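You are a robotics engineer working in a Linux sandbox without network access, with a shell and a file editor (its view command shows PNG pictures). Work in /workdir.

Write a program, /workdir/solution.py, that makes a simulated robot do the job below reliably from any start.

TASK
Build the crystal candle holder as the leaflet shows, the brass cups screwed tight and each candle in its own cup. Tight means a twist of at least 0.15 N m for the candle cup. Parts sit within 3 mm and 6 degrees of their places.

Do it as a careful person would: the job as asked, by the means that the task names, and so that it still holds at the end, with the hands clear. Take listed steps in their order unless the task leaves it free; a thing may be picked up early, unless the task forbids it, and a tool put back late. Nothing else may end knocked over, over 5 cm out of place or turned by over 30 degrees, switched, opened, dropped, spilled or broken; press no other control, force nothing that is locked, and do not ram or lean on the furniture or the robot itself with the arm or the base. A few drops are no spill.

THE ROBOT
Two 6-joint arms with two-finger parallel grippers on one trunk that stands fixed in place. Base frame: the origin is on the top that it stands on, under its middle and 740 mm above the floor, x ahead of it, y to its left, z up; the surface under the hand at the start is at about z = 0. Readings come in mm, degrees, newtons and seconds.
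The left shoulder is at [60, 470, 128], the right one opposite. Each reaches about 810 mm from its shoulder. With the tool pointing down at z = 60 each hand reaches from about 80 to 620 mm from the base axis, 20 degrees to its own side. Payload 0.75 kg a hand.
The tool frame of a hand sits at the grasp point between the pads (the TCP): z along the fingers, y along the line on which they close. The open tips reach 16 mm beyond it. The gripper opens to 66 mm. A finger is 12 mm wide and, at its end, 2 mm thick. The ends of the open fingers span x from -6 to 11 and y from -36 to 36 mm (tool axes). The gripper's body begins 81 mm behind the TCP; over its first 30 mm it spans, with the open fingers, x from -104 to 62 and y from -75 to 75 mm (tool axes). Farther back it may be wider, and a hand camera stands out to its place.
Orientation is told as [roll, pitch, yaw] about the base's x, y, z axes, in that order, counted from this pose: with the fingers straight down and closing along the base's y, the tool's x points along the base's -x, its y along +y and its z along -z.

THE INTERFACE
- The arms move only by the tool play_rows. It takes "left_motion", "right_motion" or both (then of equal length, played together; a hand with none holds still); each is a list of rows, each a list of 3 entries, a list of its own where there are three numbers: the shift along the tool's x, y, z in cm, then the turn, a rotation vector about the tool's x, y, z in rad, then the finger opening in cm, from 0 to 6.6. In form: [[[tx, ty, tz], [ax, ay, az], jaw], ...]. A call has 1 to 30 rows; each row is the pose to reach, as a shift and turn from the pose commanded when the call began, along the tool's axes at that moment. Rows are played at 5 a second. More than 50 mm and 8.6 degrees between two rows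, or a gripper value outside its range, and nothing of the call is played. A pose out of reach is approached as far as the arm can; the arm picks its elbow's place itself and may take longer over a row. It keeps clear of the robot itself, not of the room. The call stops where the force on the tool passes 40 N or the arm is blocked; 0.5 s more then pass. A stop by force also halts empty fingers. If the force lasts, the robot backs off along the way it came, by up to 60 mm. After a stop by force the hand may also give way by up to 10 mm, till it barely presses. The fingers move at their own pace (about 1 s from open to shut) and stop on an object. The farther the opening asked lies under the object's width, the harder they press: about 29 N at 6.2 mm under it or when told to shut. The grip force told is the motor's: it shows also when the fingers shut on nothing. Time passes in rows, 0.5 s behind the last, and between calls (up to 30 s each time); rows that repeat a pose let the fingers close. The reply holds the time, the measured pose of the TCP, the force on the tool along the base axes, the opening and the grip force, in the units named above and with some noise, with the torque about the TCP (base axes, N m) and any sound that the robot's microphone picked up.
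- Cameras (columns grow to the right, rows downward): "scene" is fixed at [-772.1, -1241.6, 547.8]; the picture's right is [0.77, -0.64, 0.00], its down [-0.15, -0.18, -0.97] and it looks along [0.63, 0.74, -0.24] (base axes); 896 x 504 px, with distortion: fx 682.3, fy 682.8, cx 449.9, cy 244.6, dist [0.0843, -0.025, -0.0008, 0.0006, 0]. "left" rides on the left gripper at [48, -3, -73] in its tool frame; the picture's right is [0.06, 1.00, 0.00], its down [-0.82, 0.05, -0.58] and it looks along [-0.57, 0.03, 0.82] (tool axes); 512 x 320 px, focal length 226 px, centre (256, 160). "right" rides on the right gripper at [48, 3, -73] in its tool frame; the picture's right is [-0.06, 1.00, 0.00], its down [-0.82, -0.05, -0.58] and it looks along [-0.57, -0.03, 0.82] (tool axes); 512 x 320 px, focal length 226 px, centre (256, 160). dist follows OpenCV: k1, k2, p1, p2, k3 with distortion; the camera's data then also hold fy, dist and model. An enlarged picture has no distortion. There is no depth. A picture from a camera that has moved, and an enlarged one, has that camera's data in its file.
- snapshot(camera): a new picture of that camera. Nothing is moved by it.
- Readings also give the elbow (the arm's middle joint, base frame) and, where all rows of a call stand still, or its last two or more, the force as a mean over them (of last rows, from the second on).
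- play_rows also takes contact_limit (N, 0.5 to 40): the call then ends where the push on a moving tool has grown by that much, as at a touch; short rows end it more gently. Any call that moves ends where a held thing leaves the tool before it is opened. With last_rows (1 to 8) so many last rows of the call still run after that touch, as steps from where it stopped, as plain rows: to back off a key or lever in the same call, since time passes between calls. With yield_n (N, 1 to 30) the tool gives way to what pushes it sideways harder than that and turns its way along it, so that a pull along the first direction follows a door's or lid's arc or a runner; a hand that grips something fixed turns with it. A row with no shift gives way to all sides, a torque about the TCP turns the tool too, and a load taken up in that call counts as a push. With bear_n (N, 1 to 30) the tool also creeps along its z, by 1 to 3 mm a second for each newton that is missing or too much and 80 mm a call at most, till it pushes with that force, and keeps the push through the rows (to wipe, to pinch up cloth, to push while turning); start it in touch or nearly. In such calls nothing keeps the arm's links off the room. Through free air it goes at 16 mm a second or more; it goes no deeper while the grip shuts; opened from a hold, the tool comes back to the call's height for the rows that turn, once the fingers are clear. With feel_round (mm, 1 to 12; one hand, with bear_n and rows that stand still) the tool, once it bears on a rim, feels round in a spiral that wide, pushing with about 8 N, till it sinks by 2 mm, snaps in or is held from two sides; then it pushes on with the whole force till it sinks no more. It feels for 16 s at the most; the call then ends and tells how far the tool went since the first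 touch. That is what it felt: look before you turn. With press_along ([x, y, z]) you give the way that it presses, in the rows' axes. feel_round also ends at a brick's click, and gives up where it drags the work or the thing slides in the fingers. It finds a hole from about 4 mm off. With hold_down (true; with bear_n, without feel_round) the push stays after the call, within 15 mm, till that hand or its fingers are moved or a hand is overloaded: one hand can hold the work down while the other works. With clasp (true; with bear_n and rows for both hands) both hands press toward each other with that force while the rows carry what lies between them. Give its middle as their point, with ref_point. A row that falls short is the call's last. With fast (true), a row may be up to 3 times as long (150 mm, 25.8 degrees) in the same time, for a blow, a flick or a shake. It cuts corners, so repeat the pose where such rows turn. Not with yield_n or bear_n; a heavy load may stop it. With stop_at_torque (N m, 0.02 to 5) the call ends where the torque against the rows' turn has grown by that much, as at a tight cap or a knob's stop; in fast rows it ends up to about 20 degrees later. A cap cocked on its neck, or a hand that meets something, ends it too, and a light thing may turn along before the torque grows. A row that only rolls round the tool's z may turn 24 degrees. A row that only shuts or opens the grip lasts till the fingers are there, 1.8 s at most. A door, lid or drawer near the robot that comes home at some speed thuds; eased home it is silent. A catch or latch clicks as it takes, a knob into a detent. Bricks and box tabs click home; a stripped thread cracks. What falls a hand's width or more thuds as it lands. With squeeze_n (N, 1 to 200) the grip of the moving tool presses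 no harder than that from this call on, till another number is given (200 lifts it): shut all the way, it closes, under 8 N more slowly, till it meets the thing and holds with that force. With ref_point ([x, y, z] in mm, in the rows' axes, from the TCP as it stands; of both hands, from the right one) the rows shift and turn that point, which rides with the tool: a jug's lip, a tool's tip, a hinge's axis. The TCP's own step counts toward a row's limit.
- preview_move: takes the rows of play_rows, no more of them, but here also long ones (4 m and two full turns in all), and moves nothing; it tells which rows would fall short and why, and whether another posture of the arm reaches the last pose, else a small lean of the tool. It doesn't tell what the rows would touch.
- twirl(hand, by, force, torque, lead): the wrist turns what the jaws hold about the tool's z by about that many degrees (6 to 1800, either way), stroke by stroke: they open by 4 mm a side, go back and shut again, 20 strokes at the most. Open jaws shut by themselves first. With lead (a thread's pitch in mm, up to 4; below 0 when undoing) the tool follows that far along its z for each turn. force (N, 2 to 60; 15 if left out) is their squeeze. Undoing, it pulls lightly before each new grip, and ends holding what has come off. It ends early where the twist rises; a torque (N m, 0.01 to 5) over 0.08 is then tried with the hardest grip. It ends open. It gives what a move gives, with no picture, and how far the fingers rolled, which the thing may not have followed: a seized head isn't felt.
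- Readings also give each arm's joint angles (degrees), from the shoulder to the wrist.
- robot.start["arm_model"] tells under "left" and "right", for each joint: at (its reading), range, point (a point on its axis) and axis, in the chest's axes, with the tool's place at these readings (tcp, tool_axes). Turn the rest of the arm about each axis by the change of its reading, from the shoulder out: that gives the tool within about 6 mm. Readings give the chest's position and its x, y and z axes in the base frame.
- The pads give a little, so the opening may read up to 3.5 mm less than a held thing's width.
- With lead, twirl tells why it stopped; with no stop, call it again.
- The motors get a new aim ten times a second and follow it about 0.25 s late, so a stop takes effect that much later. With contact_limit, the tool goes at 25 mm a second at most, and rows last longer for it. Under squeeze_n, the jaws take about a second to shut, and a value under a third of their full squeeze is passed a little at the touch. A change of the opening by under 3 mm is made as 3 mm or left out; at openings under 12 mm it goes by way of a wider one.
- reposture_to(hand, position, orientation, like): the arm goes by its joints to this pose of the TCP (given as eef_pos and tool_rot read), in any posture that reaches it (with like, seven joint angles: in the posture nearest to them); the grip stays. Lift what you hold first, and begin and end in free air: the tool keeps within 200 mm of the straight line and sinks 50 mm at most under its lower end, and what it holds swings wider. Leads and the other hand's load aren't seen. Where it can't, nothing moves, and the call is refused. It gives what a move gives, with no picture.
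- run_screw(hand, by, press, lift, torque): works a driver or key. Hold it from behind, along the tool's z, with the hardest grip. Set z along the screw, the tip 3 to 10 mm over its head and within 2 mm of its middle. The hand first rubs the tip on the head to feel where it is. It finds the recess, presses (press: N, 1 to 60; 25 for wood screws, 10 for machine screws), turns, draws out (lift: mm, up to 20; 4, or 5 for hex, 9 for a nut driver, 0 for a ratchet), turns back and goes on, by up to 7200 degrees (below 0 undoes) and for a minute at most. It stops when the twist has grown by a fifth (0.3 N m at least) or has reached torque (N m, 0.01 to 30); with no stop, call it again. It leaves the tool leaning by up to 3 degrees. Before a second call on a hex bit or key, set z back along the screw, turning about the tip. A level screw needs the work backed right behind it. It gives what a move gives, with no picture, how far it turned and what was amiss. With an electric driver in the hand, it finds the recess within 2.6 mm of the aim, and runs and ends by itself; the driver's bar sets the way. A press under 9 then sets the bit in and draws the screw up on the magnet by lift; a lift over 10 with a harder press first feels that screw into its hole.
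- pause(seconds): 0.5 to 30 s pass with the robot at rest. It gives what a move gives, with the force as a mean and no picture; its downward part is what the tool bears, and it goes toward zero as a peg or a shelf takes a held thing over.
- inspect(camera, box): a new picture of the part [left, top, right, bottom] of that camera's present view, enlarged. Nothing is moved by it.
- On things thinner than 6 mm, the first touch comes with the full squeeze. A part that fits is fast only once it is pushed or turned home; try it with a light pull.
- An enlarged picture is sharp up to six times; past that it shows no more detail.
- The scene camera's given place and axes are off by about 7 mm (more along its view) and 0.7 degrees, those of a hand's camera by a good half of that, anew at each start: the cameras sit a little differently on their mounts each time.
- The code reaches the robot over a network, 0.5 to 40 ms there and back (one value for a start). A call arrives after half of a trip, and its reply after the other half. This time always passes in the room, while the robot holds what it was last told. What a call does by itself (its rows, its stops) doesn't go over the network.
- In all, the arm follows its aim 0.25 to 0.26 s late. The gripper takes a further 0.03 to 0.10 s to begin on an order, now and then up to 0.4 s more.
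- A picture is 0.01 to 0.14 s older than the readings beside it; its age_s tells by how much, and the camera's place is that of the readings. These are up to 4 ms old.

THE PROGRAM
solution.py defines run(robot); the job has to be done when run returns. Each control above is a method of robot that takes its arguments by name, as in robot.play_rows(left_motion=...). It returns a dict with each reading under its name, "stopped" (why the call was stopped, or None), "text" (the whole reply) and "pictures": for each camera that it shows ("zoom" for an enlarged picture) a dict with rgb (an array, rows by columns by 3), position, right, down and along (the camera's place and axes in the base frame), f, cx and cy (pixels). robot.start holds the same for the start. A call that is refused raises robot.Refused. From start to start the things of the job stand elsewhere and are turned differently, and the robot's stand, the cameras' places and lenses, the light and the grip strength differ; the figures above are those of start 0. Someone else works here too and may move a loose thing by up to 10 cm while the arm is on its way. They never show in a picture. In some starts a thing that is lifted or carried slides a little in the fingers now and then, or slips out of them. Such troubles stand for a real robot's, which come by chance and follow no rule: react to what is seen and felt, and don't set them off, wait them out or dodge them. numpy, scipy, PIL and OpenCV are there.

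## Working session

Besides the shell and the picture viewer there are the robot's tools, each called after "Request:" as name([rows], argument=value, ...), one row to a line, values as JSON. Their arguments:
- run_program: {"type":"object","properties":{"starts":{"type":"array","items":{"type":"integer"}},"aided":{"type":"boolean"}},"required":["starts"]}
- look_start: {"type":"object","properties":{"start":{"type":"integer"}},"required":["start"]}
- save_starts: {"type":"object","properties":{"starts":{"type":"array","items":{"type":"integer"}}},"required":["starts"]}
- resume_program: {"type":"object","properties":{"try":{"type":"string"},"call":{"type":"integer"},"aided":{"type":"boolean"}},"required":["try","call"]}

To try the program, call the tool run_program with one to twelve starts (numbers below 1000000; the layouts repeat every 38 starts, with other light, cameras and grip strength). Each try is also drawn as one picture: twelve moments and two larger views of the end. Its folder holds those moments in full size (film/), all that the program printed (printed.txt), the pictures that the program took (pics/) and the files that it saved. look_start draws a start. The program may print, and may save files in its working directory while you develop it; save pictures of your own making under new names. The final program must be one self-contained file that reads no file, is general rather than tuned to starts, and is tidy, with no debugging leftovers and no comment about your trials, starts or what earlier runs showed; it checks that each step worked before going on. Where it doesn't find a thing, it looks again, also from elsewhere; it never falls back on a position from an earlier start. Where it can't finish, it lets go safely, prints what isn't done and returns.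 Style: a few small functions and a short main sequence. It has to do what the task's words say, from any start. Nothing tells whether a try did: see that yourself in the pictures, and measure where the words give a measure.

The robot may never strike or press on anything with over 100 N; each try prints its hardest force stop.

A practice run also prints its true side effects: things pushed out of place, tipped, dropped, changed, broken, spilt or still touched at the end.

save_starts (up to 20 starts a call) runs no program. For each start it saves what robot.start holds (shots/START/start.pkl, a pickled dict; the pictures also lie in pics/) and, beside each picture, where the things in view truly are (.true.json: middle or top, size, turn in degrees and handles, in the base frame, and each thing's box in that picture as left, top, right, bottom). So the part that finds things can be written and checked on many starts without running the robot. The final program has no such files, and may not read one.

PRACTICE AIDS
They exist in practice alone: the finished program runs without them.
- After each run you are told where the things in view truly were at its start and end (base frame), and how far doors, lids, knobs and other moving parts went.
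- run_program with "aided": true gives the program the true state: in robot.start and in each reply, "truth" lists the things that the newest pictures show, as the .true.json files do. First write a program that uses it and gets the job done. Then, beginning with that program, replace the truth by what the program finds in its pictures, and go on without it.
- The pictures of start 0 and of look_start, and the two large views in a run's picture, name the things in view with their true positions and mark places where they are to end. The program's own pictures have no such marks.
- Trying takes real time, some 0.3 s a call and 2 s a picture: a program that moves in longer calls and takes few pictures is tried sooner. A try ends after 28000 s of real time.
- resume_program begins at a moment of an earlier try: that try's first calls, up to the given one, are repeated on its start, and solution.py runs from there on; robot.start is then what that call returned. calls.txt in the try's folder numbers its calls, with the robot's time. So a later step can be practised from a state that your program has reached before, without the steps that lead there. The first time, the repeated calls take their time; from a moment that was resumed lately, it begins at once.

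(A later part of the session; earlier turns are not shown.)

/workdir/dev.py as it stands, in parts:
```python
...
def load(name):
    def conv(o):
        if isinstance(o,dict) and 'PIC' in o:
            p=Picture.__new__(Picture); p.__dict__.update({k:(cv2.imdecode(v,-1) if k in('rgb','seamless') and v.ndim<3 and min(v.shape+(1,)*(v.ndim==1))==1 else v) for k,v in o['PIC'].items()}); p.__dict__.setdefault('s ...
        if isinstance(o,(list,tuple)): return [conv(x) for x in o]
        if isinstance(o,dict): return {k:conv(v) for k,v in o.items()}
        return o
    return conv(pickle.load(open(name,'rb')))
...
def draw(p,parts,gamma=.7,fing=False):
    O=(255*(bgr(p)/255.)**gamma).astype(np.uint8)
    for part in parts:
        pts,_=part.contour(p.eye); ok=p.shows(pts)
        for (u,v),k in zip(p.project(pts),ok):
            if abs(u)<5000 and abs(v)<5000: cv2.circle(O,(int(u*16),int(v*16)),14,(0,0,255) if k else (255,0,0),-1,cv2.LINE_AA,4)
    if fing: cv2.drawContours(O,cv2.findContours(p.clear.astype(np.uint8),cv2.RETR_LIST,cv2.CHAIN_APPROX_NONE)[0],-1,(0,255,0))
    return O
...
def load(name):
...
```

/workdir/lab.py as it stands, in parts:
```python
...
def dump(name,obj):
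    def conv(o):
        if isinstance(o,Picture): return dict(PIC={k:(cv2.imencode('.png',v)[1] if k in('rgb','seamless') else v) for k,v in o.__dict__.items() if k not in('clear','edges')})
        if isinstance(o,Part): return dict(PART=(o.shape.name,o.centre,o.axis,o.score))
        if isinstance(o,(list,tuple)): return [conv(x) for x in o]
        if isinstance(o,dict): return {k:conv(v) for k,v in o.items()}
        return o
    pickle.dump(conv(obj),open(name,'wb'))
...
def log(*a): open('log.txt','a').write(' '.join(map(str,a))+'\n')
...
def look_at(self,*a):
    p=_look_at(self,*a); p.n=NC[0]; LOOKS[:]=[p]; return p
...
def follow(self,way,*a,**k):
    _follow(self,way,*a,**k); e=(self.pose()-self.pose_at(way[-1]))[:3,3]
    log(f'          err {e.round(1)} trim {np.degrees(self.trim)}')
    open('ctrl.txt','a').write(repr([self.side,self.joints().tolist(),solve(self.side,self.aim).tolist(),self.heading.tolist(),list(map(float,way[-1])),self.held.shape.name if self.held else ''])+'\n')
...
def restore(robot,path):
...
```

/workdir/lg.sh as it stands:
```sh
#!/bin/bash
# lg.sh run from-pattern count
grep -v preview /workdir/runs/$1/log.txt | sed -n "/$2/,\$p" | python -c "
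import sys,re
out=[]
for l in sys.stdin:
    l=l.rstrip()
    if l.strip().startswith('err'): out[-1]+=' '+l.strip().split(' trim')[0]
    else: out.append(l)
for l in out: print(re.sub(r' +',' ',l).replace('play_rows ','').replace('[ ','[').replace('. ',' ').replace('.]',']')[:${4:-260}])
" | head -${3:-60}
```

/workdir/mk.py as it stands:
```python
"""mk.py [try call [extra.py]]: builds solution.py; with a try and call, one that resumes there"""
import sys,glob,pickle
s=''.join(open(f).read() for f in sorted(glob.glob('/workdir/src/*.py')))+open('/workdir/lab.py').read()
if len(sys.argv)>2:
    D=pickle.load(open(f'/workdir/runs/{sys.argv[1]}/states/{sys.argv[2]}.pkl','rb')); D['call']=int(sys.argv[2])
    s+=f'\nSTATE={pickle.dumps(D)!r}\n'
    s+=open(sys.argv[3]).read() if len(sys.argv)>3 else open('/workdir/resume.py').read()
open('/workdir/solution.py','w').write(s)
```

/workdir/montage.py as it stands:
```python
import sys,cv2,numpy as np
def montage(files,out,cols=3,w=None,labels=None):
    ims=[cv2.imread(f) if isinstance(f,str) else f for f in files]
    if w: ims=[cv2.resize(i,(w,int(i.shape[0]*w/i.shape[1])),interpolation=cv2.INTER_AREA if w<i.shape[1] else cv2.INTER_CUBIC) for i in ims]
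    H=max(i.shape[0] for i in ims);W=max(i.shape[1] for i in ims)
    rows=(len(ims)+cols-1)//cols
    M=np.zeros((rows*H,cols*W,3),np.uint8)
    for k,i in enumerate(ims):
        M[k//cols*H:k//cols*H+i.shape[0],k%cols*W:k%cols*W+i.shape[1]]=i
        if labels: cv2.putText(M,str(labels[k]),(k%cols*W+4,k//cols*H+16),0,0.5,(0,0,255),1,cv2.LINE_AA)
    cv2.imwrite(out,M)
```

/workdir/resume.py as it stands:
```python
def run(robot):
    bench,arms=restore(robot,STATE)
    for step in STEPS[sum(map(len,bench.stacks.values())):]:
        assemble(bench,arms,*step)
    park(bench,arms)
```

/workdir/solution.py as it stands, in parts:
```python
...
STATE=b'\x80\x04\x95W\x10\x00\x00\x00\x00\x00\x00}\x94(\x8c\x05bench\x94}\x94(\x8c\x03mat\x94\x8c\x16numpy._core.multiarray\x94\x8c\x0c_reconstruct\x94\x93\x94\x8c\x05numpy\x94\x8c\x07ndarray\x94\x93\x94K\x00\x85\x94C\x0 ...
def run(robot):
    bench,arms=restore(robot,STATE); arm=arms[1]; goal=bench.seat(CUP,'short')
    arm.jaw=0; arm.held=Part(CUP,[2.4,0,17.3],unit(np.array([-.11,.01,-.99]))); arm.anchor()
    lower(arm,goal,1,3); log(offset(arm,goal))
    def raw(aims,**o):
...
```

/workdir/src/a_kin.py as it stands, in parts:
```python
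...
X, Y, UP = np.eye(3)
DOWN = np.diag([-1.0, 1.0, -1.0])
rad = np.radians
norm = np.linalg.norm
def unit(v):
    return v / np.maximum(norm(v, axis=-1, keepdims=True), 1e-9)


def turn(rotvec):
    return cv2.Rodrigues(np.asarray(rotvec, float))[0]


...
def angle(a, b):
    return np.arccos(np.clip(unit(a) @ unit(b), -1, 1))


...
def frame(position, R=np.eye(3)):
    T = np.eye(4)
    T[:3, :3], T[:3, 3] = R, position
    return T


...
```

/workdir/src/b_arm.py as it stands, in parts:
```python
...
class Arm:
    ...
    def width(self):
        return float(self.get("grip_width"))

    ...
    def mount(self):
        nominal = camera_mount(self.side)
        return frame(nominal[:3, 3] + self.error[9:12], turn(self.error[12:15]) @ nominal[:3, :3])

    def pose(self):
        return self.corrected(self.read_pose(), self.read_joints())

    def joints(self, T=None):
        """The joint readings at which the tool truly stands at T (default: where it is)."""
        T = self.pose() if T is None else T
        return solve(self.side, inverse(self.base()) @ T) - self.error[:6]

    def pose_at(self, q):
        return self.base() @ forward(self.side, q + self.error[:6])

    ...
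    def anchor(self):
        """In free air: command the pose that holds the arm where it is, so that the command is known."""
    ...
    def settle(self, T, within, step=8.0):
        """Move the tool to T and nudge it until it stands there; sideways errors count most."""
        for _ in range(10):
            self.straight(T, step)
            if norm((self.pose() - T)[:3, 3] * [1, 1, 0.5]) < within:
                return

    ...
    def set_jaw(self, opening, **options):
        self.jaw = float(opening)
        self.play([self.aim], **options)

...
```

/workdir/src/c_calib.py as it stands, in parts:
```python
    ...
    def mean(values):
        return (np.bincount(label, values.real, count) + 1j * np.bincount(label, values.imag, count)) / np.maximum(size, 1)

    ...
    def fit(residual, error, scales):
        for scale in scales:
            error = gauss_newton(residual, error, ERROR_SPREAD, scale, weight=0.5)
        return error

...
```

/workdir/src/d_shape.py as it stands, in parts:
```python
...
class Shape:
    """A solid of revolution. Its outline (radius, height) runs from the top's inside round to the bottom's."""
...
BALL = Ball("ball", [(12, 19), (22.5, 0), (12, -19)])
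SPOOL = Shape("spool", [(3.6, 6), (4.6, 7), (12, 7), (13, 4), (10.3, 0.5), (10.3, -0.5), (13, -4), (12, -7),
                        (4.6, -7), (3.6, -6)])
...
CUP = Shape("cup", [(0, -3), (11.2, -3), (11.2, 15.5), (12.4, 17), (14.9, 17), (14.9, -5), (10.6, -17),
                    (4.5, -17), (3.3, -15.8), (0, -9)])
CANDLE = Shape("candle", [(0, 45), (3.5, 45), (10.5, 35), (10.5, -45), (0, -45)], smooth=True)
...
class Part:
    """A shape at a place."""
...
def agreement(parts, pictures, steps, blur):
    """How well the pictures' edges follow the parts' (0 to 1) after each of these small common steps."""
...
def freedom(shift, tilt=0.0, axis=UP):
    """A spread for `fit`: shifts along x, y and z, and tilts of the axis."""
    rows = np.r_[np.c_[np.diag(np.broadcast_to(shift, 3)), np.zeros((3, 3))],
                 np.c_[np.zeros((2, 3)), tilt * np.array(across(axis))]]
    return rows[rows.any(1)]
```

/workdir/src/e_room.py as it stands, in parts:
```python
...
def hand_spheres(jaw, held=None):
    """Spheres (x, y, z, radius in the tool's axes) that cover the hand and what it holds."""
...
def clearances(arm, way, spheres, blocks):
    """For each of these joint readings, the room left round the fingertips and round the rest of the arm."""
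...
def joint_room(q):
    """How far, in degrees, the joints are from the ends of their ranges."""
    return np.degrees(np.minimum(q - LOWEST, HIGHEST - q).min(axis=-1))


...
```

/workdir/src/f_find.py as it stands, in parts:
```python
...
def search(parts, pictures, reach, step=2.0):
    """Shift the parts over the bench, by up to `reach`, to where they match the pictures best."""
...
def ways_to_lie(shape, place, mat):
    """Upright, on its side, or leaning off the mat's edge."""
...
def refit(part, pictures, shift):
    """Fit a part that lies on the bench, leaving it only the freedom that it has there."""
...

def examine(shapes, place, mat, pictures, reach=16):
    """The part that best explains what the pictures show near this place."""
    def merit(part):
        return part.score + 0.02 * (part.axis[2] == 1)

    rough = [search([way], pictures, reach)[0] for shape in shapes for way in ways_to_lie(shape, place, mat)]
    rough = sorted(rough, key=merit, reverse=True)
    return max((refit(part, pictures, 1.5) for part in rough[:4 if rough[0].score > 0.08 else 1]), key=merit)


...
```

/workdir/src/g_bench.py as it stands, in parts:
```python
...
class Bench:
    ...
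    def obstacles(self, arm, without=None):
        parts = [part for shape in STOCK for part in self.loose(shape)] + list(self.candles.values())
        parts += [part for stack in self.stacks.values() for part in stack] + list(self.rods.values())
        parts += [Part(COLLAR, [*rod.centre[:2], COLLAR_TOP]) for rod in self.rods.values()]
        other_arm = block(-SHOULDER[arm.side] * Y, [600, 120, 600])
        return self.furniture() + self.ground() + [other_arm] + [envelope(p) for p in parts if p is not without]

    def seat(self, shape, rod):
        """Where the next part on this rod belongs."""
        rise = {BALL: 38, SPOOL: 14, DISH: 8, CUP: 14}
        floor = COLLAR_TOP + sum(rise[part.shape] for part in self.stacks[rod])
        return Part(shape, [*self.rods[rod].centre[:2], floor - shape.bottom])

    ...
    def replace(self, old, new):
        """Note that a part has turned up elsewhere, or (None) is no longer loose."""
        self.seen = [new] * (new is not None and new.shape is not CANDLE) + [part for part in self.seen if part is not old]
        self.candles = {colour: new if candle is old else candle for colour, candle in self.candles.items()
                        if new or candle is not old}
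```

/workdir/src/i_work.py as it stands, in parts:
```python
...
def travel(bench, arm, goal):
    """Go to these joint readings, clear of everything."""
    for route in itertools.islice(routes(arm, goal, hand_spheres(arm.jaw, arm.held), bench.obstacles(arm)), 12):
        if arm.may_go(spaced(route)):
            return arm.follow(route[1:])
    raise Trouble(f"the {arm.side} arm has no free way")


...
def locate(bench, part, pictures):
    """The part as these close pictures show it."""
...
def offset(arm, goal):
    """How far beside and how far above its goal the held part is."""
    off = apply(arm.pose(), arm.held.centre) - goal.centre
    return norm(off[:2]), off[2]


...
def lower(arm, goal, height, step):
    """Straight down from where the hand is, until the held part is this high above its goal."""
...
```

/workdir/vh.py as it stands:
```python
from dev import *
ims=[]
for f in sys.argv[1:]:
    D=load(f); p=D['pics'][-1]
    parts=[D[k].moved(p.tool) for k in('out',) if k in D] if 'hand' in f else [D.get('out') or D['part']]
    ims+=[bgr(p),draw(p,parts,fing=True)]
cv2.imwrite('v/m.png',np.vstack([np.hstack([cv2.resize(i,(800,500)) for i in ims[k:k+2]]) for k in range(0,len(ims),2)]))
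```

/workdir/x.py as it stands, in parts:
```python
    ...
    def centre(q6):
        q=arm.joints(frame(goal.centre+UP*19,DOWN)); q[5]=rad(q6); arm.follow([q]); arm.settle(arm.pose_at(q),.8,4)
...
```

```bash
cd /workdir && grep -v '^    ' runs/019_start41/log.txt | cut -c1-220; echo; grep -v '^    ' runs/019_start5/log.txt | cut -c1-220
```

```text
calibrate 0.998
calibrate 0.998
errors [[-0.0121, -0.00157, 0.00448, 0.03594, 0.00264, -0.0046, 4.22445, 0.62194, 1.6046, -0.66956, -2.17112, -2.53389, -0.00348, 0.0019, 0.0, 0.00347, 0.00209], [-0.02331, -0.00743, 0.00637, 0.07269, -0.03625, 0.02996, 
  stock ball [292.2 281.7  28. ] ax [0. 0. 1.] s 0.39
  stock ball [123.  139.6  28. ] ax [0. 0. 1.] s 0.34
  stock ball [127.  333.5  27.8] ax [0. 0. 1.] s 0.32
  stock ball [379.1 403.   19.1] ax [0. 0. 1.] s 0.29
  stock ball [-59.6 208.5  22.2] ax [ 0.72 -0.15  0.68] s 0.19
  stock ball [199.8 393.6  17.7] ax [0. 0. 1.] s 0.19
  stock spool [131.3  53.9  16.4] ax [0. 0. 1.] s 0.43
  stock spool [ 38.9 104.3   7.1] ax [0. 0. 1.] s 0.37
  stock spool [360.2 270.    8.8] ax [0.41 0.17 0.9 ] s 0.13
  stock dish [ 378.9 -262.4    7.3] ax [0. 0. 1.] s 0.45
  stock dish [ 184.2 -204.    16.3] ax [0. 0. 1.] s 0.43
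  stock dish [  69.5 -273.2   12.8] ax [-0.53 -0.    0.85] s 0.40
  stock cup [ 287.2 -232.    26.2] ax [0. 0. 1.] s 0.49
  stock cup [   7.7 -121.    17. ] ax [0. 0. 1.] s 0.44
  stock cup [ 145.3 -315.6   15.1] ax [-0.07 -1.    0.  ] s 0.34
rods [array([252.39, 126.77, 149.59]), array([252.4 ,  26.77, 201.59]), array([252.41, -73.23,  97.59])] candles [array([122.43, -55.19,  59.43]), array([ 122.47, -100.19,   59.43]), array([122.38, -10.19,  59.43])]
STEP ball tall call 160 real 93
  plan 0.91 left ball [-59.6 208.5  22.2] ax [ 0.72 -0.15  0.68] s 0.19 slant 55 -> [252.4  26.8  61.5]
  !! locate: a ball lies otherwise
  !! take: a ball lies otherwise
  plan 0.80 left ball [123.  139.6  28. ] ax [0. 0. 1.] s 0.34 slant 55 -> [252.4  26.8  61.5]
  locate ball [122.7 140.2  28.7] ax [0. 0. 1.] s 0.50 moved [-0.27  0.55  0.68]
  locate ball [122.7 140.1  28.7] ax [0. 0. 1.] s 0.50 moved [ 0.02 -0.02 -0.01]
  in hand ball [1.1 0.1 7.5] ax [-0.85 -0.01 -0.53] s 0.30 moved [-0.5   0.09  1.08] [-0.34  2.84  0.48] world ball [252.1  25.5 231.3] ax [-0.05 -0.02  1.  ] s 0.30
  seat ball [250.   26.2  62.1] ax [-0.02  0.01  1.  ] s 0.34 off [-2.4  -0.59  0.63]
STEP ball medium call 198 real 132
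  plan 0.95 left ball [-61.8 208.9  18.8] ax [0. 0. 1.] s 0.40 slant 35 -> [252.4 126.8  61.5]
  locate ball [-60.8 208.5  19.1] ax [0. 0. 1.] s 0.25 moved [ 1.01 -0.48  0.31]
  locate ball [-61.1 209.   18.8] ax [0. 0. 1.] s 0.24 moved [-0.31  0.59 -0.25]
  in hand ball [-0.1  0.2  5.4] ax [-0.59  0.   -0.81] s 0.33 moved [-0.41  0.18 -1.  ] [ 0.18  1.25 -0.12] world ball [251.4 122.8 186. ] ax [0.02 0.01 1.  ] s 0.33
  seat ball [252.4 127.6  61.8] ax [0.01 0.02 1.  ] s 0.35 off [-0.02  0.81  0.35]
STEP ball short call 228 real 175
  plan 0.99 left ball [292.2 281.7  28. ] ax [0. 0. 1.] s 0.39 slant 15 -> [252.4 -73.2  61.5]
  locate ball [291.6 282.1  28.6] ax [0. 0. 1.] s 0.53 moved [-0.61  0.47  0.63]
  locate ball [291.5 282.2  28.5] ax [0. 0. 1.] s 0.45 moved [-0.07  0.05 -0.11]
  in hand ball [-1.   0.1  6.3] ax [-0.28 -0.03 -0.96] s 0.40 moved [-0.72  0.1   1.  ] [-1.59  1.63  0.42] world ball [253.8 -74.7 130.6] ax [ 0.02 -0.04  1.  ] s 0.40
  seat ball [252.1 -73.3  62.2] ax [0.01 0.03 1.  ] s 0.39 off [-0.35 -0.03  0.67]
STEP spool tall call 263 real 204
  plan 0.36 left spool [ 38.9 104.3   7.1] ax [0. 0. 1.] s 0.37 slant 35 -> [252.4  26.8  87.5]
  !! locate: a spool lies otherwise
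  !! take: a spool lies otherwise
  plan 0.34 left spool [ 31.9 108.8   6.9] ax [0. 0. 1.] s 0.25 slant 35 -> [252.4  26.8  87.5]
  !! locate: a spool lies otherwise
  !! take: a spool lies otherwise
  plan 0.36 left spool [ 27.8 116.6   7.2] ax [0. 0. 1.] s 0.25 slant 35 -> [252.4  26.8  87.5]
  !! locate: a spool lies otherwise
  !! take: a spool lies otherwise
  plan 0.34 left spool [ 37.5 105.    6.7] ax [0. 0. 1.] s 0.27 slant 35 -> [252.4  26.8  87.5]
  !! locate: a spool lies otherwise
  !! take: a spool lies otherwise
  plan 0.36 left spool [ 28.5 117.2   7.2] ax [0. 0. 1.] s 0.25 slant 35 -> [252.4  26.8  87.5]
  !! locate: a spool lies otherwise
  !! take: a spool lies otherwise
  plan 0.35 left spool [ 37.4 104.4   6.9] ax [0. 0. 1.] s 0.48 slant 35 -> [252.4  26.8  87.5]
  !! locate: a spool lies otherwise
  !! take: a spool lies otherwise
  plan 0.35 left spool [ 29.  116.6   6.9] ax [0. 0. 1.] s 0.23 slant 35 -> [252.4  26.8  87.5]
  !! locate: a spool lies otherwise
  !! take: a spool lies otherwise
  plan 0.33 left spool [ 37.1 104.7   6.6] ax [0. 0. 1.] s 0.45 slant 35 -> [252.4  26.8  87.5]
  !! locate: a spool lies otherwise
  !! take: a spool lies otherwise
  !! assemble: failed

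calibrate 0.999
calibrate 0.966
errors [[0.00695, 0.00638, 0.00344, -0.02878, 0.03854, 0.02129, 4.86883, -0.32081, 0.5441, 1.32359, -3.594, 0.45683, 0.00251, -0.00146, -0.00011, -0.00115, -0.00571], [0.04086, 0.00547, -0.00119, -0.13029, -0.00525, 0.02
  stock ball [374.  340.8  28.5] ax [0. 0. 1.] s 0.39
  stock ball [457.9 260.8  28. ] ax [0. 0. 1.] s 0.32
  stock ball [403.1 458.6  19. ] ax [0. 0. 1.] s 0.22
  stock ball [257.2 456.   18.8] ax [0. 0. 1.] s 0.18
  stock ball [ 84.7 310.9  18.7] ax [0. 0. 1.] s 0.18
  stock ball [103.1 118.6  19. ] ax [0. 0. 1.] s 0.16
  stock spool [390.2 276.6  16.2] ax [0. 0. 1.] s 0.49
  stock spool [282.2 116.8  16.3] ax [0. 0. 1.] s 0.49
  stock spool [118.8  13.8   7.2] ax [0. 0. 1.] s 0.38
  stock dish [ 322.  -150.1   16. ] ax [0. 0. 1.] s 0.43
  stock dish [ 445.2 -133.1   16. ] ax [0. 0. 1.] s 0.42
  stock dish [ 73.3 -84.4   6.8] ax [0. 0. 1.] s 0.37
  stock cup [ 259.9 -144.1   26. ] ax [0. 0. 1.] s 0.45
  stock cup [ 446.  -215.3   25.9] ax [0. 0. 1.] s 0.42
  stock cup [ 604.3 -170.    17.3] ax [0. 0. 1.] s 0.41
rods [array([395.16, 171.78, 149.58]), array([395.18,  71.78, 201.58]), array([395.21, -28.22,  97.58])] candles [array([265.02, -10.13,  59.59]), array([265.05, -55.13,  59.59]), array([264.99,  34.87,  59.59])]
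STEP ball tall call 160 real 91
  plan 0.60 left ball [374.  340.8  28.5] ax [0. 0. 1.] s 0.39 slant 55 -> [395.2  71.8  61.5]
  locate ball [374.3 340.8  27.8] ax [0. 0. 1.] s 0.44 moved [ 0.32 -0.04 -0.66]
  locate ball [374.4 340.7  27.7] ax [0. 0. 1.] s 0.43 moved [ 0.04 -0.06 -0.14]
  in hand ball [-0.  -0.3  3.5] ax [-0.82  0.03 -0.57] s 0.41 moved [-0.51 -0.28 -1.53] [ 0.73  0.03 -1.05] world ball [393.1  71.1 240.5] ax [-0.    0.03  1.  ] s 0.41
  seat ball [395.8  71.2  61.8] ax [0.04 0.07 1.  ] s 0.41 off [ 0.65 -0.58  0.33]
STEP ball medium call 184 real 124
  plan 0.95 left ball [457.9 260.8  28. ] ax [0. 0. 1.] s 0.32 slant 35 -> [395.2 171.8  61.5]
  locate ball [458.2 260.4  27.7] ax [0. 0. 1.] s 0.46 moved [ 0.35 -0.42 -0.25]
  locate ball [458.3 260.2  27.5] ax [0. 0. 1.] s 0.49 moved [ 0.05 -0.25 -0.22]
  in hand ball [0.7 0.4 6.2] ax [-0.59 -0.   -0.81] s 0.33 moved [ 0.52  0.42 -0.06] [-0.34  0.78  0.24] world ball [395.2 170.8 185. ] ax [ 0.01 -0.    1.  ] s 0.33
  seat ball [394.8 170.9  62. ] ax [0.01 0.03 1.  ] s 0.35 off [-0.32 -0.85  0.53]
STEP ball short call 219 real 161
  plan 0.99 left ball [403.1 458.6  19. ] ax [0. 0. 1.] s 0.22 slant 15 -> [395.2 -28.2  61.5]
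  locate ball [402.7 459.3  19.7] ax [0. 0. 1.] s 0.34 moved [-0.38  0.74  0.74]
  locate ball [403.9 459.5  18.5] ax [0. 0. 1.] s 0.30 moved [ 1.25  0.2  -1.24]
  in hand ball [0.3 0.3 5.9] ax [-0.3   0.01 -0.95] s 0.40 moved [-0.15  0.26 -0.27] [ 1.05  2.09 -0.3 ] world ball [392.9 -30.2 138.4] ax [0.04 0.02 1.  ] s 0.40
  seat ball [395.4 -28.9  62.1] ax [-0.02 -0.02  1.  ] s 0.37 off [ 0.2  -0.69  0.57]
STEP spool tall call 247 real 186
  plan 0.37 left spool [282.2 116.8  16.3] ax [0. 0. 1.] s 0.49 slant 35 -> [395.2  71.8  87.5]
  !! locate: a spool lies otherwise
  !! take: a spool lies otherwise
  plan 0.36 left spool [390.2 276.6  16.2] ax [0. 0. 1.] s 0.49 slant 35 -> [395.2  71.8  87.5]
  !! locate: a spool lies otherwise
  !! take: a spool lies otherwise
  plan 0.36 left spool [118.8  13.8   7.2] ax [0. 0. 1.] s 0.38 slant 35 -> [395.2  71.8  87.5]
  !! locate: a spool lies otherwise
  !! take: a spool lies otherwise
  plan 0.36 left spool [272.8 119.4  16.1] ax [0. 0. 1.] s 0.22 slant 35 -> [395.2  71.8  87.5]
  !! locate: a spool lies otherwise
  !! take: a spool lies otherwise
  plan 0.35 left spool [122.4  20.9   7.1] ax [0. 0. 1.] s 0.21 slant 35 -> [395.2  71.8  87.5]
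  !! locate: a spool lies otherwise
  !! take: a spool lies otherwise
  plan 0.34 left spool [388.6 285.8  15.8] ax [0. 0. 1.] s 0.21 slant 35 -> [395.2  71.8  87.5]
  !! locate: a spool is no longer where it was seen
  !! take: a spool is no longer where it was seen
RECOVER
  stock ball [258.2 455.4  22.5] ax [-0.48  0.87 -0.13] s 0.22
  stock ball [ 84.6 310.8  18.7] ax [0. 0. 1.] s 0.19
  stock ball [103.5 118.6  19.1] ax [0. 0. 1.] s 0.15
  stock spool [341.9 353.1  16.2] ax [0. 0. 1.] s 0.48
  stock spool [282.2 117.   16.4] ax [0. 0. 1.] s 0.48
  stock spool [119.   13.9   7.2] ax [0. 0. 1.] s 0.38
  stock dish [ 321.9 -150.2   16.1] ax [0. 0. 1.] s 0.42
  stock dish [ 445.1 -133.2   16.2] ax [0. 0. 1.] s 0.41
  stock dish [ 73.5 -84.4   6.9] ax [0. 0. 1.] s 0.37
  stock cup [ 259.9 -144.2   26.1] ax [0. 0. 1.] s 0.44
  stock cup [ 445.7 -215.5   26. ] ax [0. 0. 1.] s 0.41
  stock cup [ 604.  -170.    17.4] ax [0. 0. 1.] s 0.41
  plan 0.37 left spool [282.2 117.   16.4] ax [0. 0. 1.] s 0.48 slant 35 -> [395.2  71.8  87.5]
  !! locate: a spool lies otherwise
  !! take: a spool lies otherwise
  plan 0.36 left spool [119.   13.9   7.2] ax [0. 0. 1.] s 0.38 slant 35 -> [395.2  71.8  87.5]
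  !! locate: a spool lies otherwise
  !! take: a spool lies otherwise
  !! assemble: failed
```

```bash
cd /workdir && ls runs/019_start5/looks && python vh.py runs/019_start41/looks/0270_locate.pkl runs/019_start41/looks/0300_locate.pkl $(ls runs/019_start5/looks/*locate.pkl | sed -n '7p')
```

```text
0166_locate.pkl
0168_locate.pkl
0174_hand.pkl
0184_seat.pkl
0191_locate.pkl
0193_locate.pkl
0199_hand.pkl
0219_seat.pkl
0225_locate.pkl
0227_locate.pkl
0235_hand.pkl
0247_seat.pkl
0253_locate.pkl
0259_locate.pkl
0265_locate.pkl
0271_locate.pkl
0277_locate.pkl
0283_locate.pkl
0463_locate.pkl
0469_locate.pkl
```

View /workdir/v/m.png

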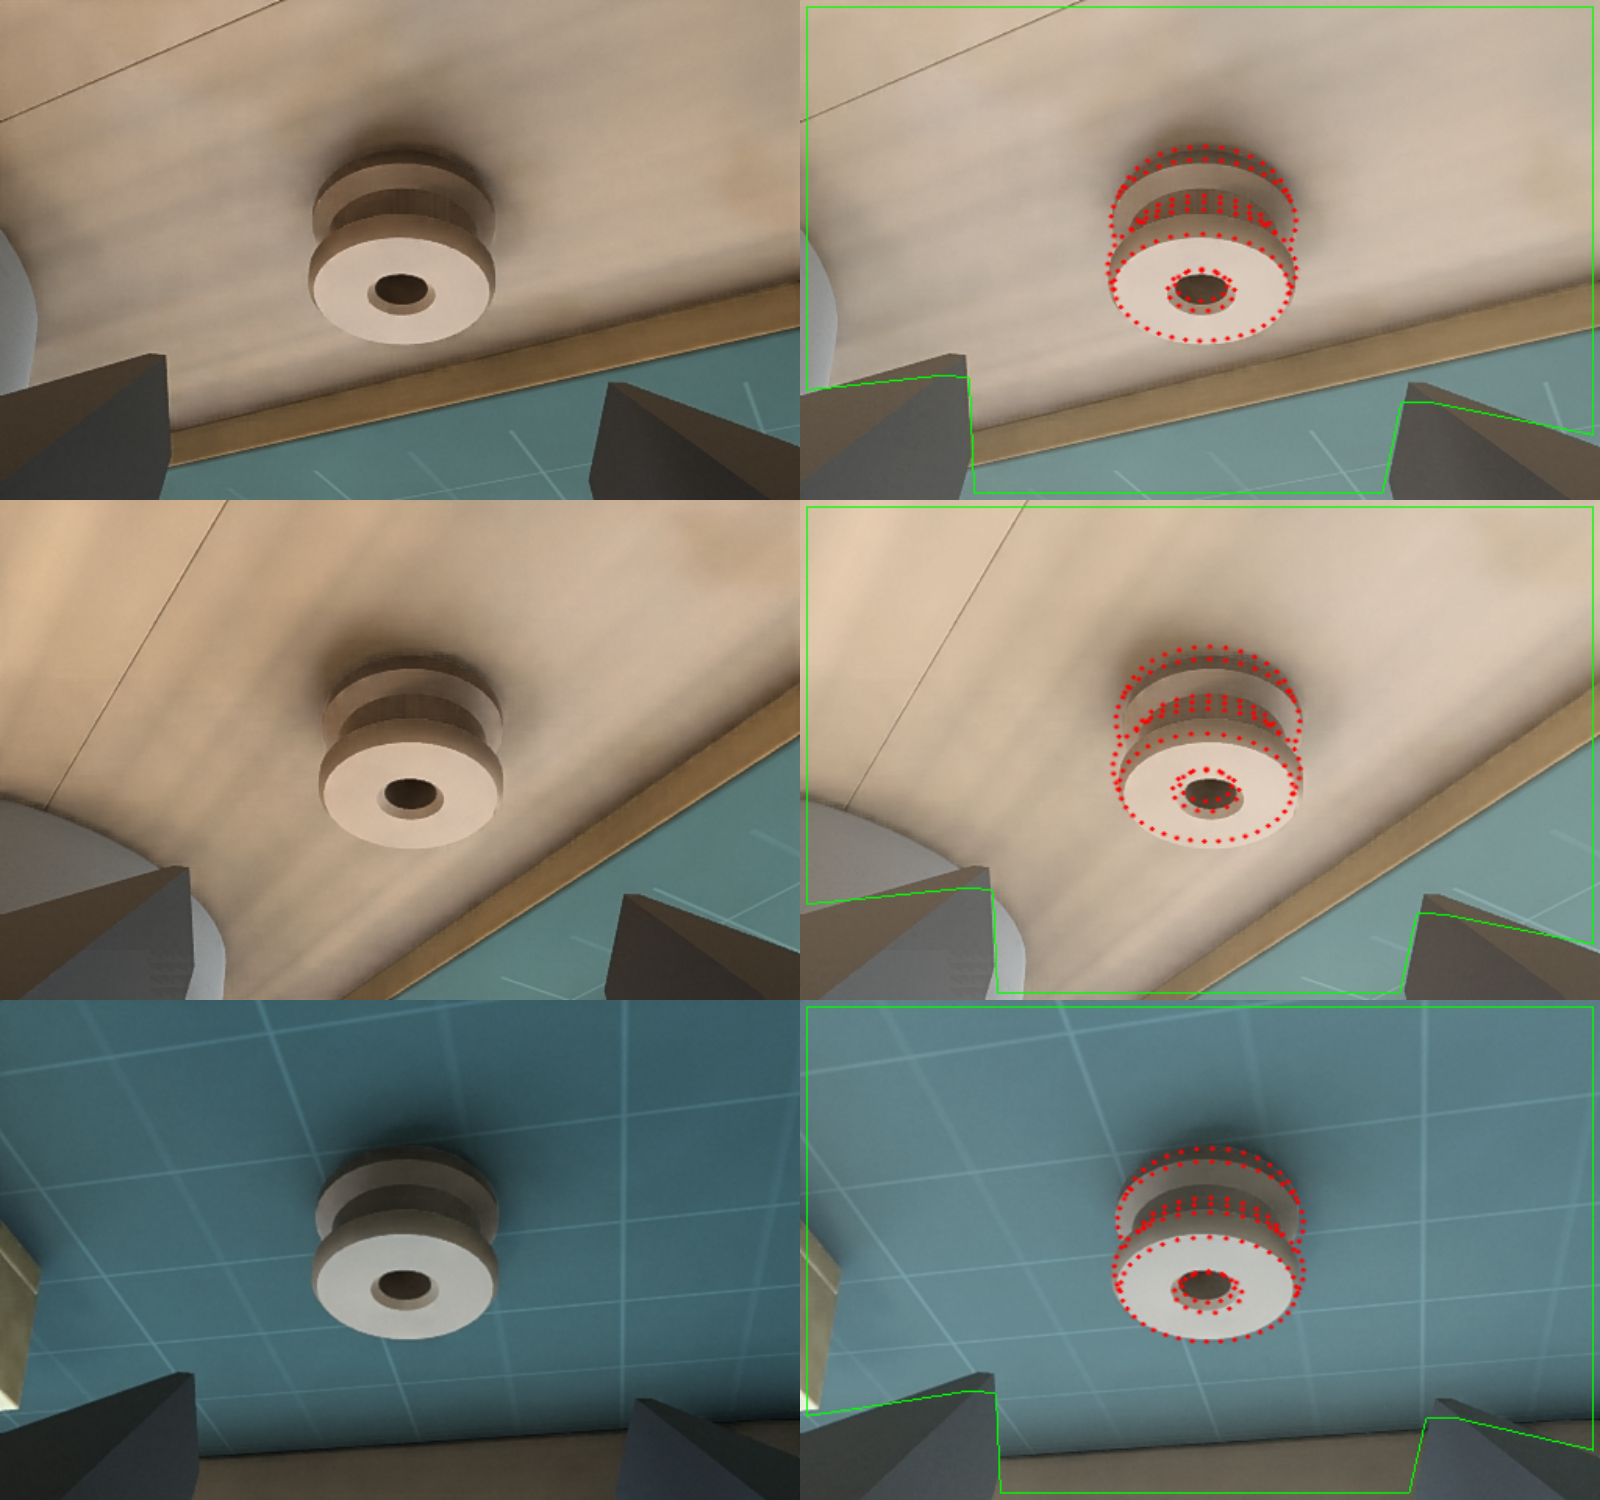

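```bash
cd /workdir && cat > t4.py <<'E'
from dev import *
# fit spool outline on close views
fs=[f for f in sorted(glob.glob('runs/019_*/looks/*locate.pkl'))]
L=[]
for f in fs:
    D=load(f)
    if D['part'].shape is SPOOL:
        p=refit(D['part'],D['pics'][-1:],2.5)
        if p.score>.35: L.append((p,D['pics'][-1]))
print(len(L),[round(p.score,2) for p,_ in L])
def mk(v):
    a,b,c,d,e,f,g,h=v
    top=[(a,b),(c,7),(d,7),(e,f),(g,h)]
    return Shape('spool',top+[(r,-z) for r,z in top[::-1]])
v=np.array([3.6,6,4.6,12,13,4,10.3,.5])
def sc(v,L):
    S=mk(v); return np.mean([agreement([Part(S,p.centre,p.axis)],[pic],np.zeros((1,6)),.1)[0] for p,pic in L])
for it in range(3):
    for i in [7,6,5,4,3,2,1,0]:
        c=[(sc(v+d*np.eye(8)[i],L),d) for d in np.arange(-.6,2.01 if i==7 else .61,.1)]
        v[i]+=max(c)[1]
    S=mk(v); L=[(fit([Part(S,p.centre,p.axis)],[pic],freedom([.5,.5,.5]))[0],pic) for p,pic in L]
    print(v,sc(v,L))
cv2.imwrite('v/m.png',np.vstack([np.hstack([cv2.resize(draw(pic,[p]),(800,500)) for p,pic in L[k:k+2]]) for k in (0,4)]))
E
time python t4.py
```

```text
26 [np.float64(0.46), np.float64(0.44), np.float64(0.61), np.float64(0.6), np.float64(0.53), np.float64(0.51), np.float64(0.56), np.float64(0.57), np.float64(0.54), np.float64(0.51), np.float64(0.54), np.float64(0.5), np.float64(0.53), np.float64(0.51), np.float64(0.53), np.float64(0.5), np.float64(0.48), np.float64(0.52), np.float64(0.42), np.float64(0.56), np.float64(0.54), np.float64(0.45), np.float64(0.55), np.float64(0.45), np.float64(0.56), np.float64(0.43)]
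[ 3.6  6.   4.7 12.1 12.9  4.  10.2  2.4] 0.6024246417586349
[ 3.6  6.   4.7 12.1 12.9  4.  10.2  2.4] 0.6028354107363786
[ 3.6  6.   4.7 12.1 12.9  4.  10.2  2.4] 0.6028727634020166
real	0m9.570s
user	0m9.222s
sys	0m0.188s
```

View /workdir/v/m.png

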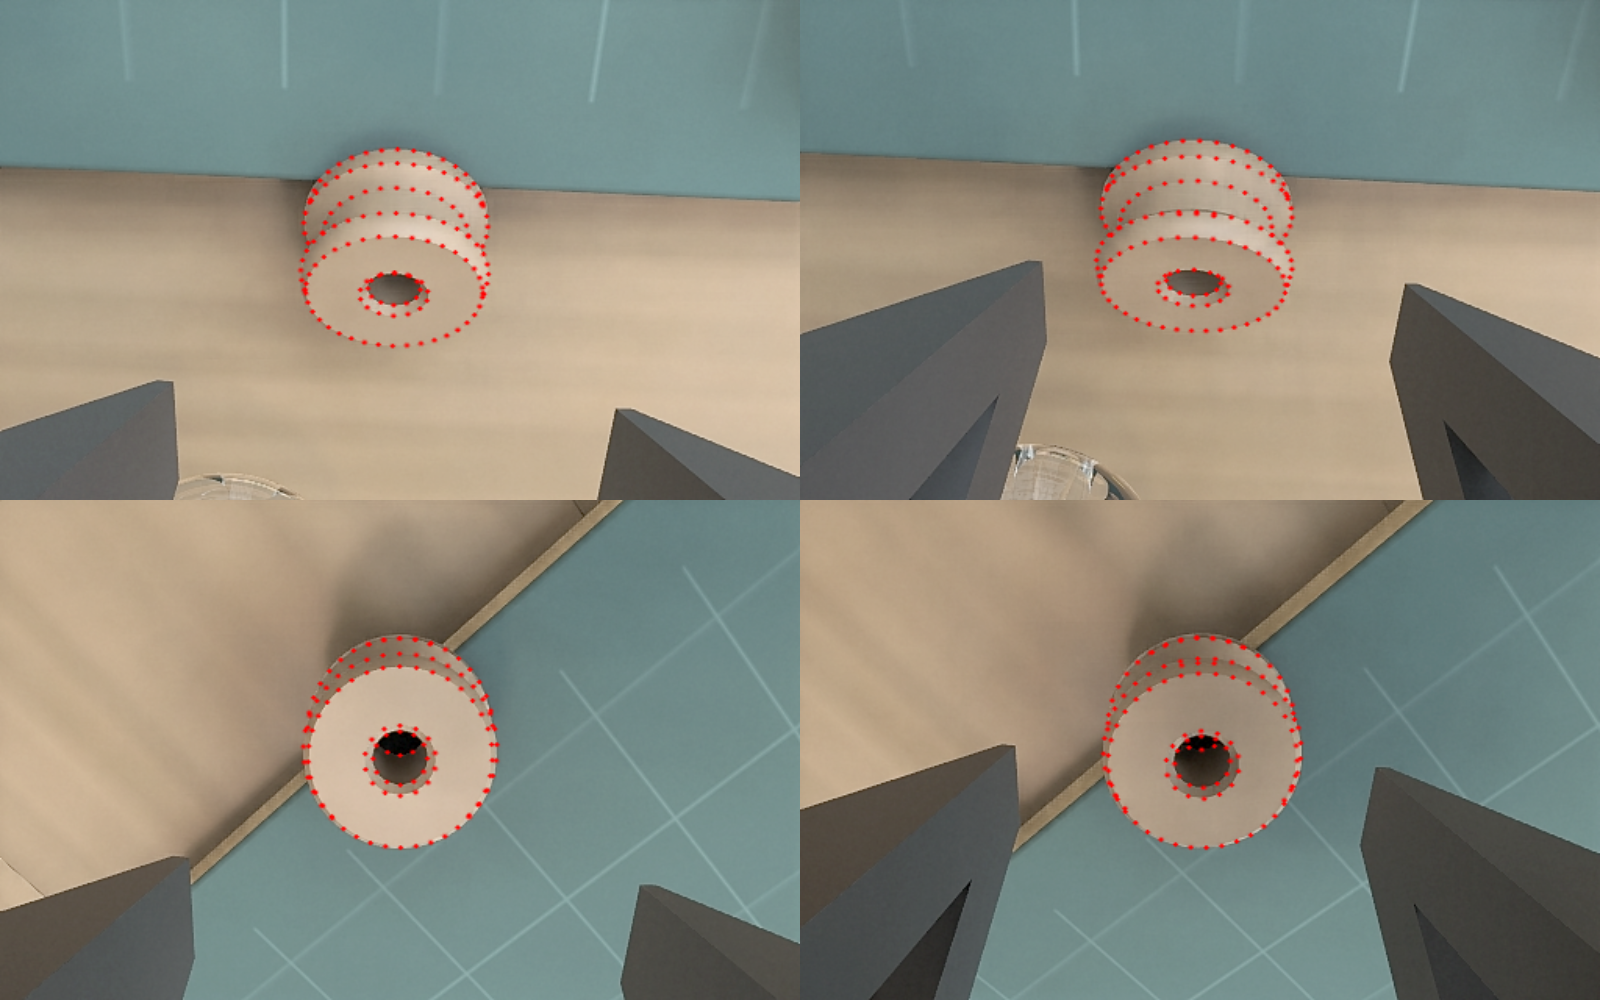

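```bash
cd /workdir && python - <<'E'
s=open('src/d_shape.py').read()
s=s.replace("(10.3, 0.5), (10.3, -0.5)","(10.2, 2.4), (10.2, -2.4)")
open('src/d_shape.py','w').write(s)
E
cat > t5.py <<'E'
from dev import *
fs=[f for f in sorted(glob.glob('runs/01[789]_*/looks/*locate.pkl'))]
def ex(shapes,place,mat,pictures,reach,step,keep):
    def merit(part): return part.score + 0.02 * (part.axis[2] == 1)
    rough=[search([way],pictures,reach,step)[0] for shape in shapes for way in ways_to_lie(shape,place,mat)]
    rough=sorted(rough,key=merit,reverse=True)
    return max((refit(part,pictures,1.5) for part in rough[:keep]),key=merit)
def sh(p,q): return f'{p.score:.2f} d{norm(p.centre-q.centre):4.1f} t{np.degrees(angle(p.axis,UP)):3.0f}'
for f in fs:
    D=load(f); P=D['part']; pics=D['pics']
    if P.shape is CANDLE or len(pics)>1: continue
    t0=time.time(); a=refit(P,pics,2.5); b=ex([P.shape],P.centre[:2],D['mat'],pics,10,2,4); t1=time.time(); c=ex([P.shape],P.centre[:2],D['mat'],pics,10,1,4); t2=time.time(); d=ex([P.shape],P.centre[:2],D['mat'],pics,10,.7,6)
    best=max(a,b,c,d,key=lambda p:p.score)
    if norm(a.centre-best.centre)>2 or norm(b.centre-best.centre)>2 or norm(c.centre-best.centre)>2 or norm(d.centre-best.centre)>2 or best.score<.3: print(f[5:].replace('looks/','')[:-11],P.shape.name,f'{P.score:.2f} t{np.degrees(angle(P.axis,UP)):3.0f} |',*[sh(x,P)+' |' for x in(a,b,c,d)],round(t1-t0,1),round(t2-t1,1))
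E
time python t5.py
```

```text
017_start38/0160 ball 0.27 t  0 | 0.40 d 0.2 t  0 | 0.33 d 8.5 t  0 | 0.40 d 0.3 t  0 | 0.40 d 0.3 t  0 | 0.1 0.1
017_start38/0224 ball 0.20 t  0 | 0.23 d 0.7 t  0 | 0.23 d 0.6 t  0 | 0.23 d 0.6 t  0 | 0.23 d 0.6 t  0 | 0.1 0.1
017_start38/0255 spool 0.34 t 33 | 0.07 d 7.1 t 20 | 0.08 d11.7 t  0 | 0.08 d11.7 t  0 | 0.11 d 9.1 t 90 | 0.1 0.1
019_start38/0242 ball 0.20 t  0 | 0.25 d 1.9 t  0 | 0.24 d 0.7 t  0 | 0.24 d 0.7 t  0 | 0.24 d 0.8 t  0 | 0.1 0.1
019_start38/0827 cup 0.35 t 90 | 0.55 d 0.3 t 90 | 0.24 d11.0 t 90 | 0.55 d 0.3 t 90 | 0.55 d 0.3 t 90 | 0.1 0.1
019_start41/0166 ball 0.19 t 47 | 0.26 d 2.9 t 54 | 0.40 d 4.1 t  0 | 0.40 d 4.1 t  0 | 0.40 d 4.1 t  0 | 0.1 0.1
019_start41/0206 ball 0.40 t  0 | 0.25 d 1.2 t  0 | 0.25 d 1.2 t  0 | 0.25 d 1.2 t  0 | 0.25 d 1.2 t  0 | 0.1 0.1
019_start41/0270 spool 0.37 t  0 | 0.62 d 0.5 t  0 | 0.26 d 7.9 t  0 | 0.26 d 7.8 t  0 | 0.62 d 0.5 t  0 | 0.1 0.1
019_start41/0276 spool 0.25 t  0 | 0.27 d 2.7 t  0 | 0.24 d17.2 t 90 | 0.63 d 8.1 t  0 | 0.63 d 8.1 t  0 | 0.1 0.1
019_start41/0282 spool 0.25 t  0 | 0.22 d 4.7 t  0 | 0.26 d12.2 t  0 | 0.26 d12.2 t  0 | 0.26 d12.1 t  0 | 0.1 0.1
019_start41/0288 spool 0.27 t  0 | 0.61 d 1.5 t  0 | 0.22 d15.3 t  0 | 0.61 d 1.5 t  0 | 0.61 d 1.5 t  0 | 0.1 0.1
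019_start41/0300 spool 0.48 t  0 | 0.60 d 1.6 t  0 | 0.26 d 7.3 t  0 | 0.60 d 1.6 t  0 | 0.60 d 1.6 t  0 | 0.1 0.1
019_start41/0307 spool 0.23 t  0 | 0.14 d10.5 t  0 | 0.51 d14.5 t  0 | 0.51 d14.5 t  0 | 0.51 d14.5 t  0 | 0.1 0.1
019_start5/0253 spool 0.49 t  0 | 0.66 d 0.5 t  0 | 0.23 d 8.6 t  0 | 0.67 d 0.6 t  0 | 0.67 d 0.6 t  0 | 0.1 0.1
019_start5/0283 spool 0.21 t  0 | 0.05 d 7.9 t  0 | 0.10 d10.1 t 90 | 0.11 d10.1 t 90 | 0.11 d10.2 t 90 | 0.1 0.1
019_start5/0463 spool 0.48 t  0 | 0.66 d 1.1 t  0 | 0.22 d 8.7 t  0 | 0.66 d 1.1 t  0 | 0.66 d 1.1 t  0 | 0.1 0.1
real	0m16.063s
user	0m15.671s
sys	0m0.231s
```

```bash
cd /workdir && ./lg.sh 020_start38 '#' 22 300; ls runs/020_start38/film
```

```text
 #716 t711 r pause {'seconds': 0.5} r0 p[354.2 -74.5 128.7] q[52 29 67 4 86 -104] F[1.2 3.1 0 ] M[-0.03 0.07 0.06] w28.8
 #717 t712 r reposture_to r0 p[354.3 -74.4 128.7] q[52 29 67 4 86 -104] F[0.1 1 -0.8] M[0.05 0.05 -0.01] w28.8
 #718 t713 r r2 p[354.5 -74.1 127.1] q[52 29 68 4 85 -104] F[0.4 1.1 4.6] M[-0.09 0.13 -0.01] w28.8 err [0.2 0.2 3.1]
 #719 t714 r r2 p[354.4 -74.2 127 ] q[52 29 68 4 84 -104] F[2.3 2.4 8.5] M[-0.15 0.1 0.01] w28.8 err [0.1 0.2 3.1]
 #720 t714 r r2 p[354.4 -74.1 127 ] q[52 29 68 4 84 -104] F[0.5 2.7 7.9] M[-0.08 0.03 -0.06] w28.7 err [0.1 0.2 3.1]
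 #721 t715 r r2 p[354.4 -74.2 127 ] q[52 29 68 4 84 -104] F[-2.1 -3.2 4.1] M[0.02 -0.02 -0.03] w28.7 err [0.1 0.2 3.1]
(np.float64(0.1792626853423502), np.float64(4.0631630175953575))
 #722 t716 r r1 p[354.3 -74 123.6] q[52 29 68 4 84 -104] F[-1.1 -0.8 0.6] M[-0.01 0.06 0 ] w43.7
 #723 t718 r r7 p[356.3 -74.3 123.4] q[54 29 69 -1 83 -150] F[4.2 5.8 0.8] M[-0.02 0.05 -0.03] w43.7 err [1.2 0.1 -1.1]
 #724 t719 r r1 p[355.3 -75 123.4] q[54 29 70 -1 83 -150] F[4 5.6 0.7] M[-0.04 0.03 -0.05] w43.7 err [0.1 -0.7 -1.1]
 #725 t720 r r1 p[353.6 -75.1 123.7] q[54 29 70 -1 83 -150] F[-2.7 -4.1 -1.9] M[0.03 0 0.03] w43.7 err [-1.6 -0.8 -0.8]
 #726 t721 r r1 p[354.4 -74 125.9] q[54 29 69 -1 84 -150] F[-2.9 -4.9 -1.7] M[0.04 0.02 0.02] w43.7 err [-0.8 0.3 1.4]
 #727 t721 r r1 p[355 -72.3 126 ] q[54 29 69 -1 83 -150] F[1.1 0.8 1.2] M[0.1 0.08 0.08] w43.7 err [-0.1 2 1.5]
 #728 t722 r r1 p[355.1 -73 125.9] q[54 29 69 -1 83 -150] F[0.6 0.3 1.5] M[0.06 0.03 -0.01] w43.7 err [-0 1.3 1.4]
 #729 t723 r r1 p[355.6 -74.2 125.5] q[54 29 69 -1 83 -150] F[2.3 2.5 1.5] M[-0.05 0.08 -0.04] w43.7 err [0.5 0.1 1 ]
 #730 t724 r {'squeeze_n': 8} r1 p[355.8 -74.1 124 ] q[54 29 69 -1 83 -150] F[2 4.9 1.3] M[-0.04 0.02 -0.05] w29.3
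 #731 t725 r {'stop_at_torque': 0.1} r13 p[358.4 -74.4 125.4] q[53 29 69 -1 82 -147] F[1.1 0.3 -0.6] M[0.91 0.03 0.07] w28.8 ['stopped in row 2 (right hand): the torque grew by the amount asked; the commanded pose is now the measured one']
 #732 t726 r pause {'seconds': 0.5} r0 p[358.3 -74.5 125.5] q[54 29 69 -1 82 -147] F[1.5 0.1 0 ] M[0.88 0 0.06] w28.8
 #733 t727 r reposture_to r0 p[358.2 -74.4 125.5] q[54 29 69 -1 82 -147] F[0.1 -1.1 -1.6] M[0.72 -0.05 0.14] w28.8
 #734 t728 r r1 p[358.9 -74.7 125.6] q[53 29 69 -1 82 -147] F[1.2 1 -0.7] M[0.04 0.06 0.02] w43.8
 seat cup [356.7 -74.5 108.6] ax [0.02 -0 1 ] s 0.45 off [1.59 -0.18 3.1 ]
 #736 t730 r r6 p[354.5 -75.2 126.9] q[54 28 69 -1 84 -100] F[-2.9 -4.5 -1.2] M[0.04 -0.02 0.05] w43.8 err [-0.6 -0.9 2.4]
00_0s.png
01_25s.png
02_69s.png
03_112s.png
04_148s.png
05_187s.png
06_269s.png
07_336s.png
08_414s.png
09_512s.png
10_702s.png
11_790s.pngException ignored on flushing sys.stdout:
BrokenPipeError: [Errno 32] Broken pipe
```

```bash
cd /workdir && python - <<'E'
s=open('src/f_find.py').read()
s=s.replace('''def examine(shapes, place, mat, pictures, reach=16):''','''def examine(shapes, place, mat, pictures, reach=16, step=2.0):''').replace("search([way], pictures, reach)[0]","search([way], pictures, reach, step)[0]")
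open('src/f_find.py','w').write(s)
E
cat > x.py <<'E'
def run(robot):
    bench,arms=restore(robot,STATE); arm=arms[1]; left=arms[0]; goal=bench.seat(CUP,'short')
    arm.jaw=0; arm.held=Part(CUP,[2.4,0,17.3],unit(np.array([-.11,.01,-.99]))); arm.anchor()
    lower(arm,goal,1,3); log(offset(arm,goal))
    arm.set_jaw(44); arm.held=None
    def centre(q6,h):
        q=arm.joints(frame(goal.centre+UP*h,DOWN)); q[5]=rad(q6); arm.follow([q]); arm.settle(arm.pose_at(q),1.5,4)
    centre(-104,40)
    left.anchor()
    best=None
    for az in range(-60,20,10):
      for tl in (50,40,30):
        R=turn(rad(az)*UP)@turn(-rad(tl)*Y)@DOWN
        eye=np.array([355,-40,205])-unit(R@left.mount()[:3,2])*190
        T=frame(eye-R@left.mount()[:3,3],R); q=left.joints(T)
        B=bench.obstacles(left); B=[b for b in B if b[3]!=600]
        c=clearances(left,[q],hand_spheres(66),B); s=min(joint_room(q),c[0][0],c[1][0],25)-abs(az)*.1+tl*.1
        log(az,tl,s,T[:3,3])
        if best is None or s>best[0]: best=(s,q)
    travel(bench,left,best[1])
    P=[]
    for q6,h in ((-127,40),(-127,30),(-37,30),(8,30),(53,34),(-127,30),(-127,26)):
        centre(q6,h); p=left.look_at(np.array([355,-50,205.]),110); P.append((p,arm.pose(),arm.width()))
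        arm.robot.inspect(camera='scene',box=[440,150,640,275])
    dump('side.pkl',P)
E
python mk.py 019_start38 715 x.py
```

```text
(no output)
```

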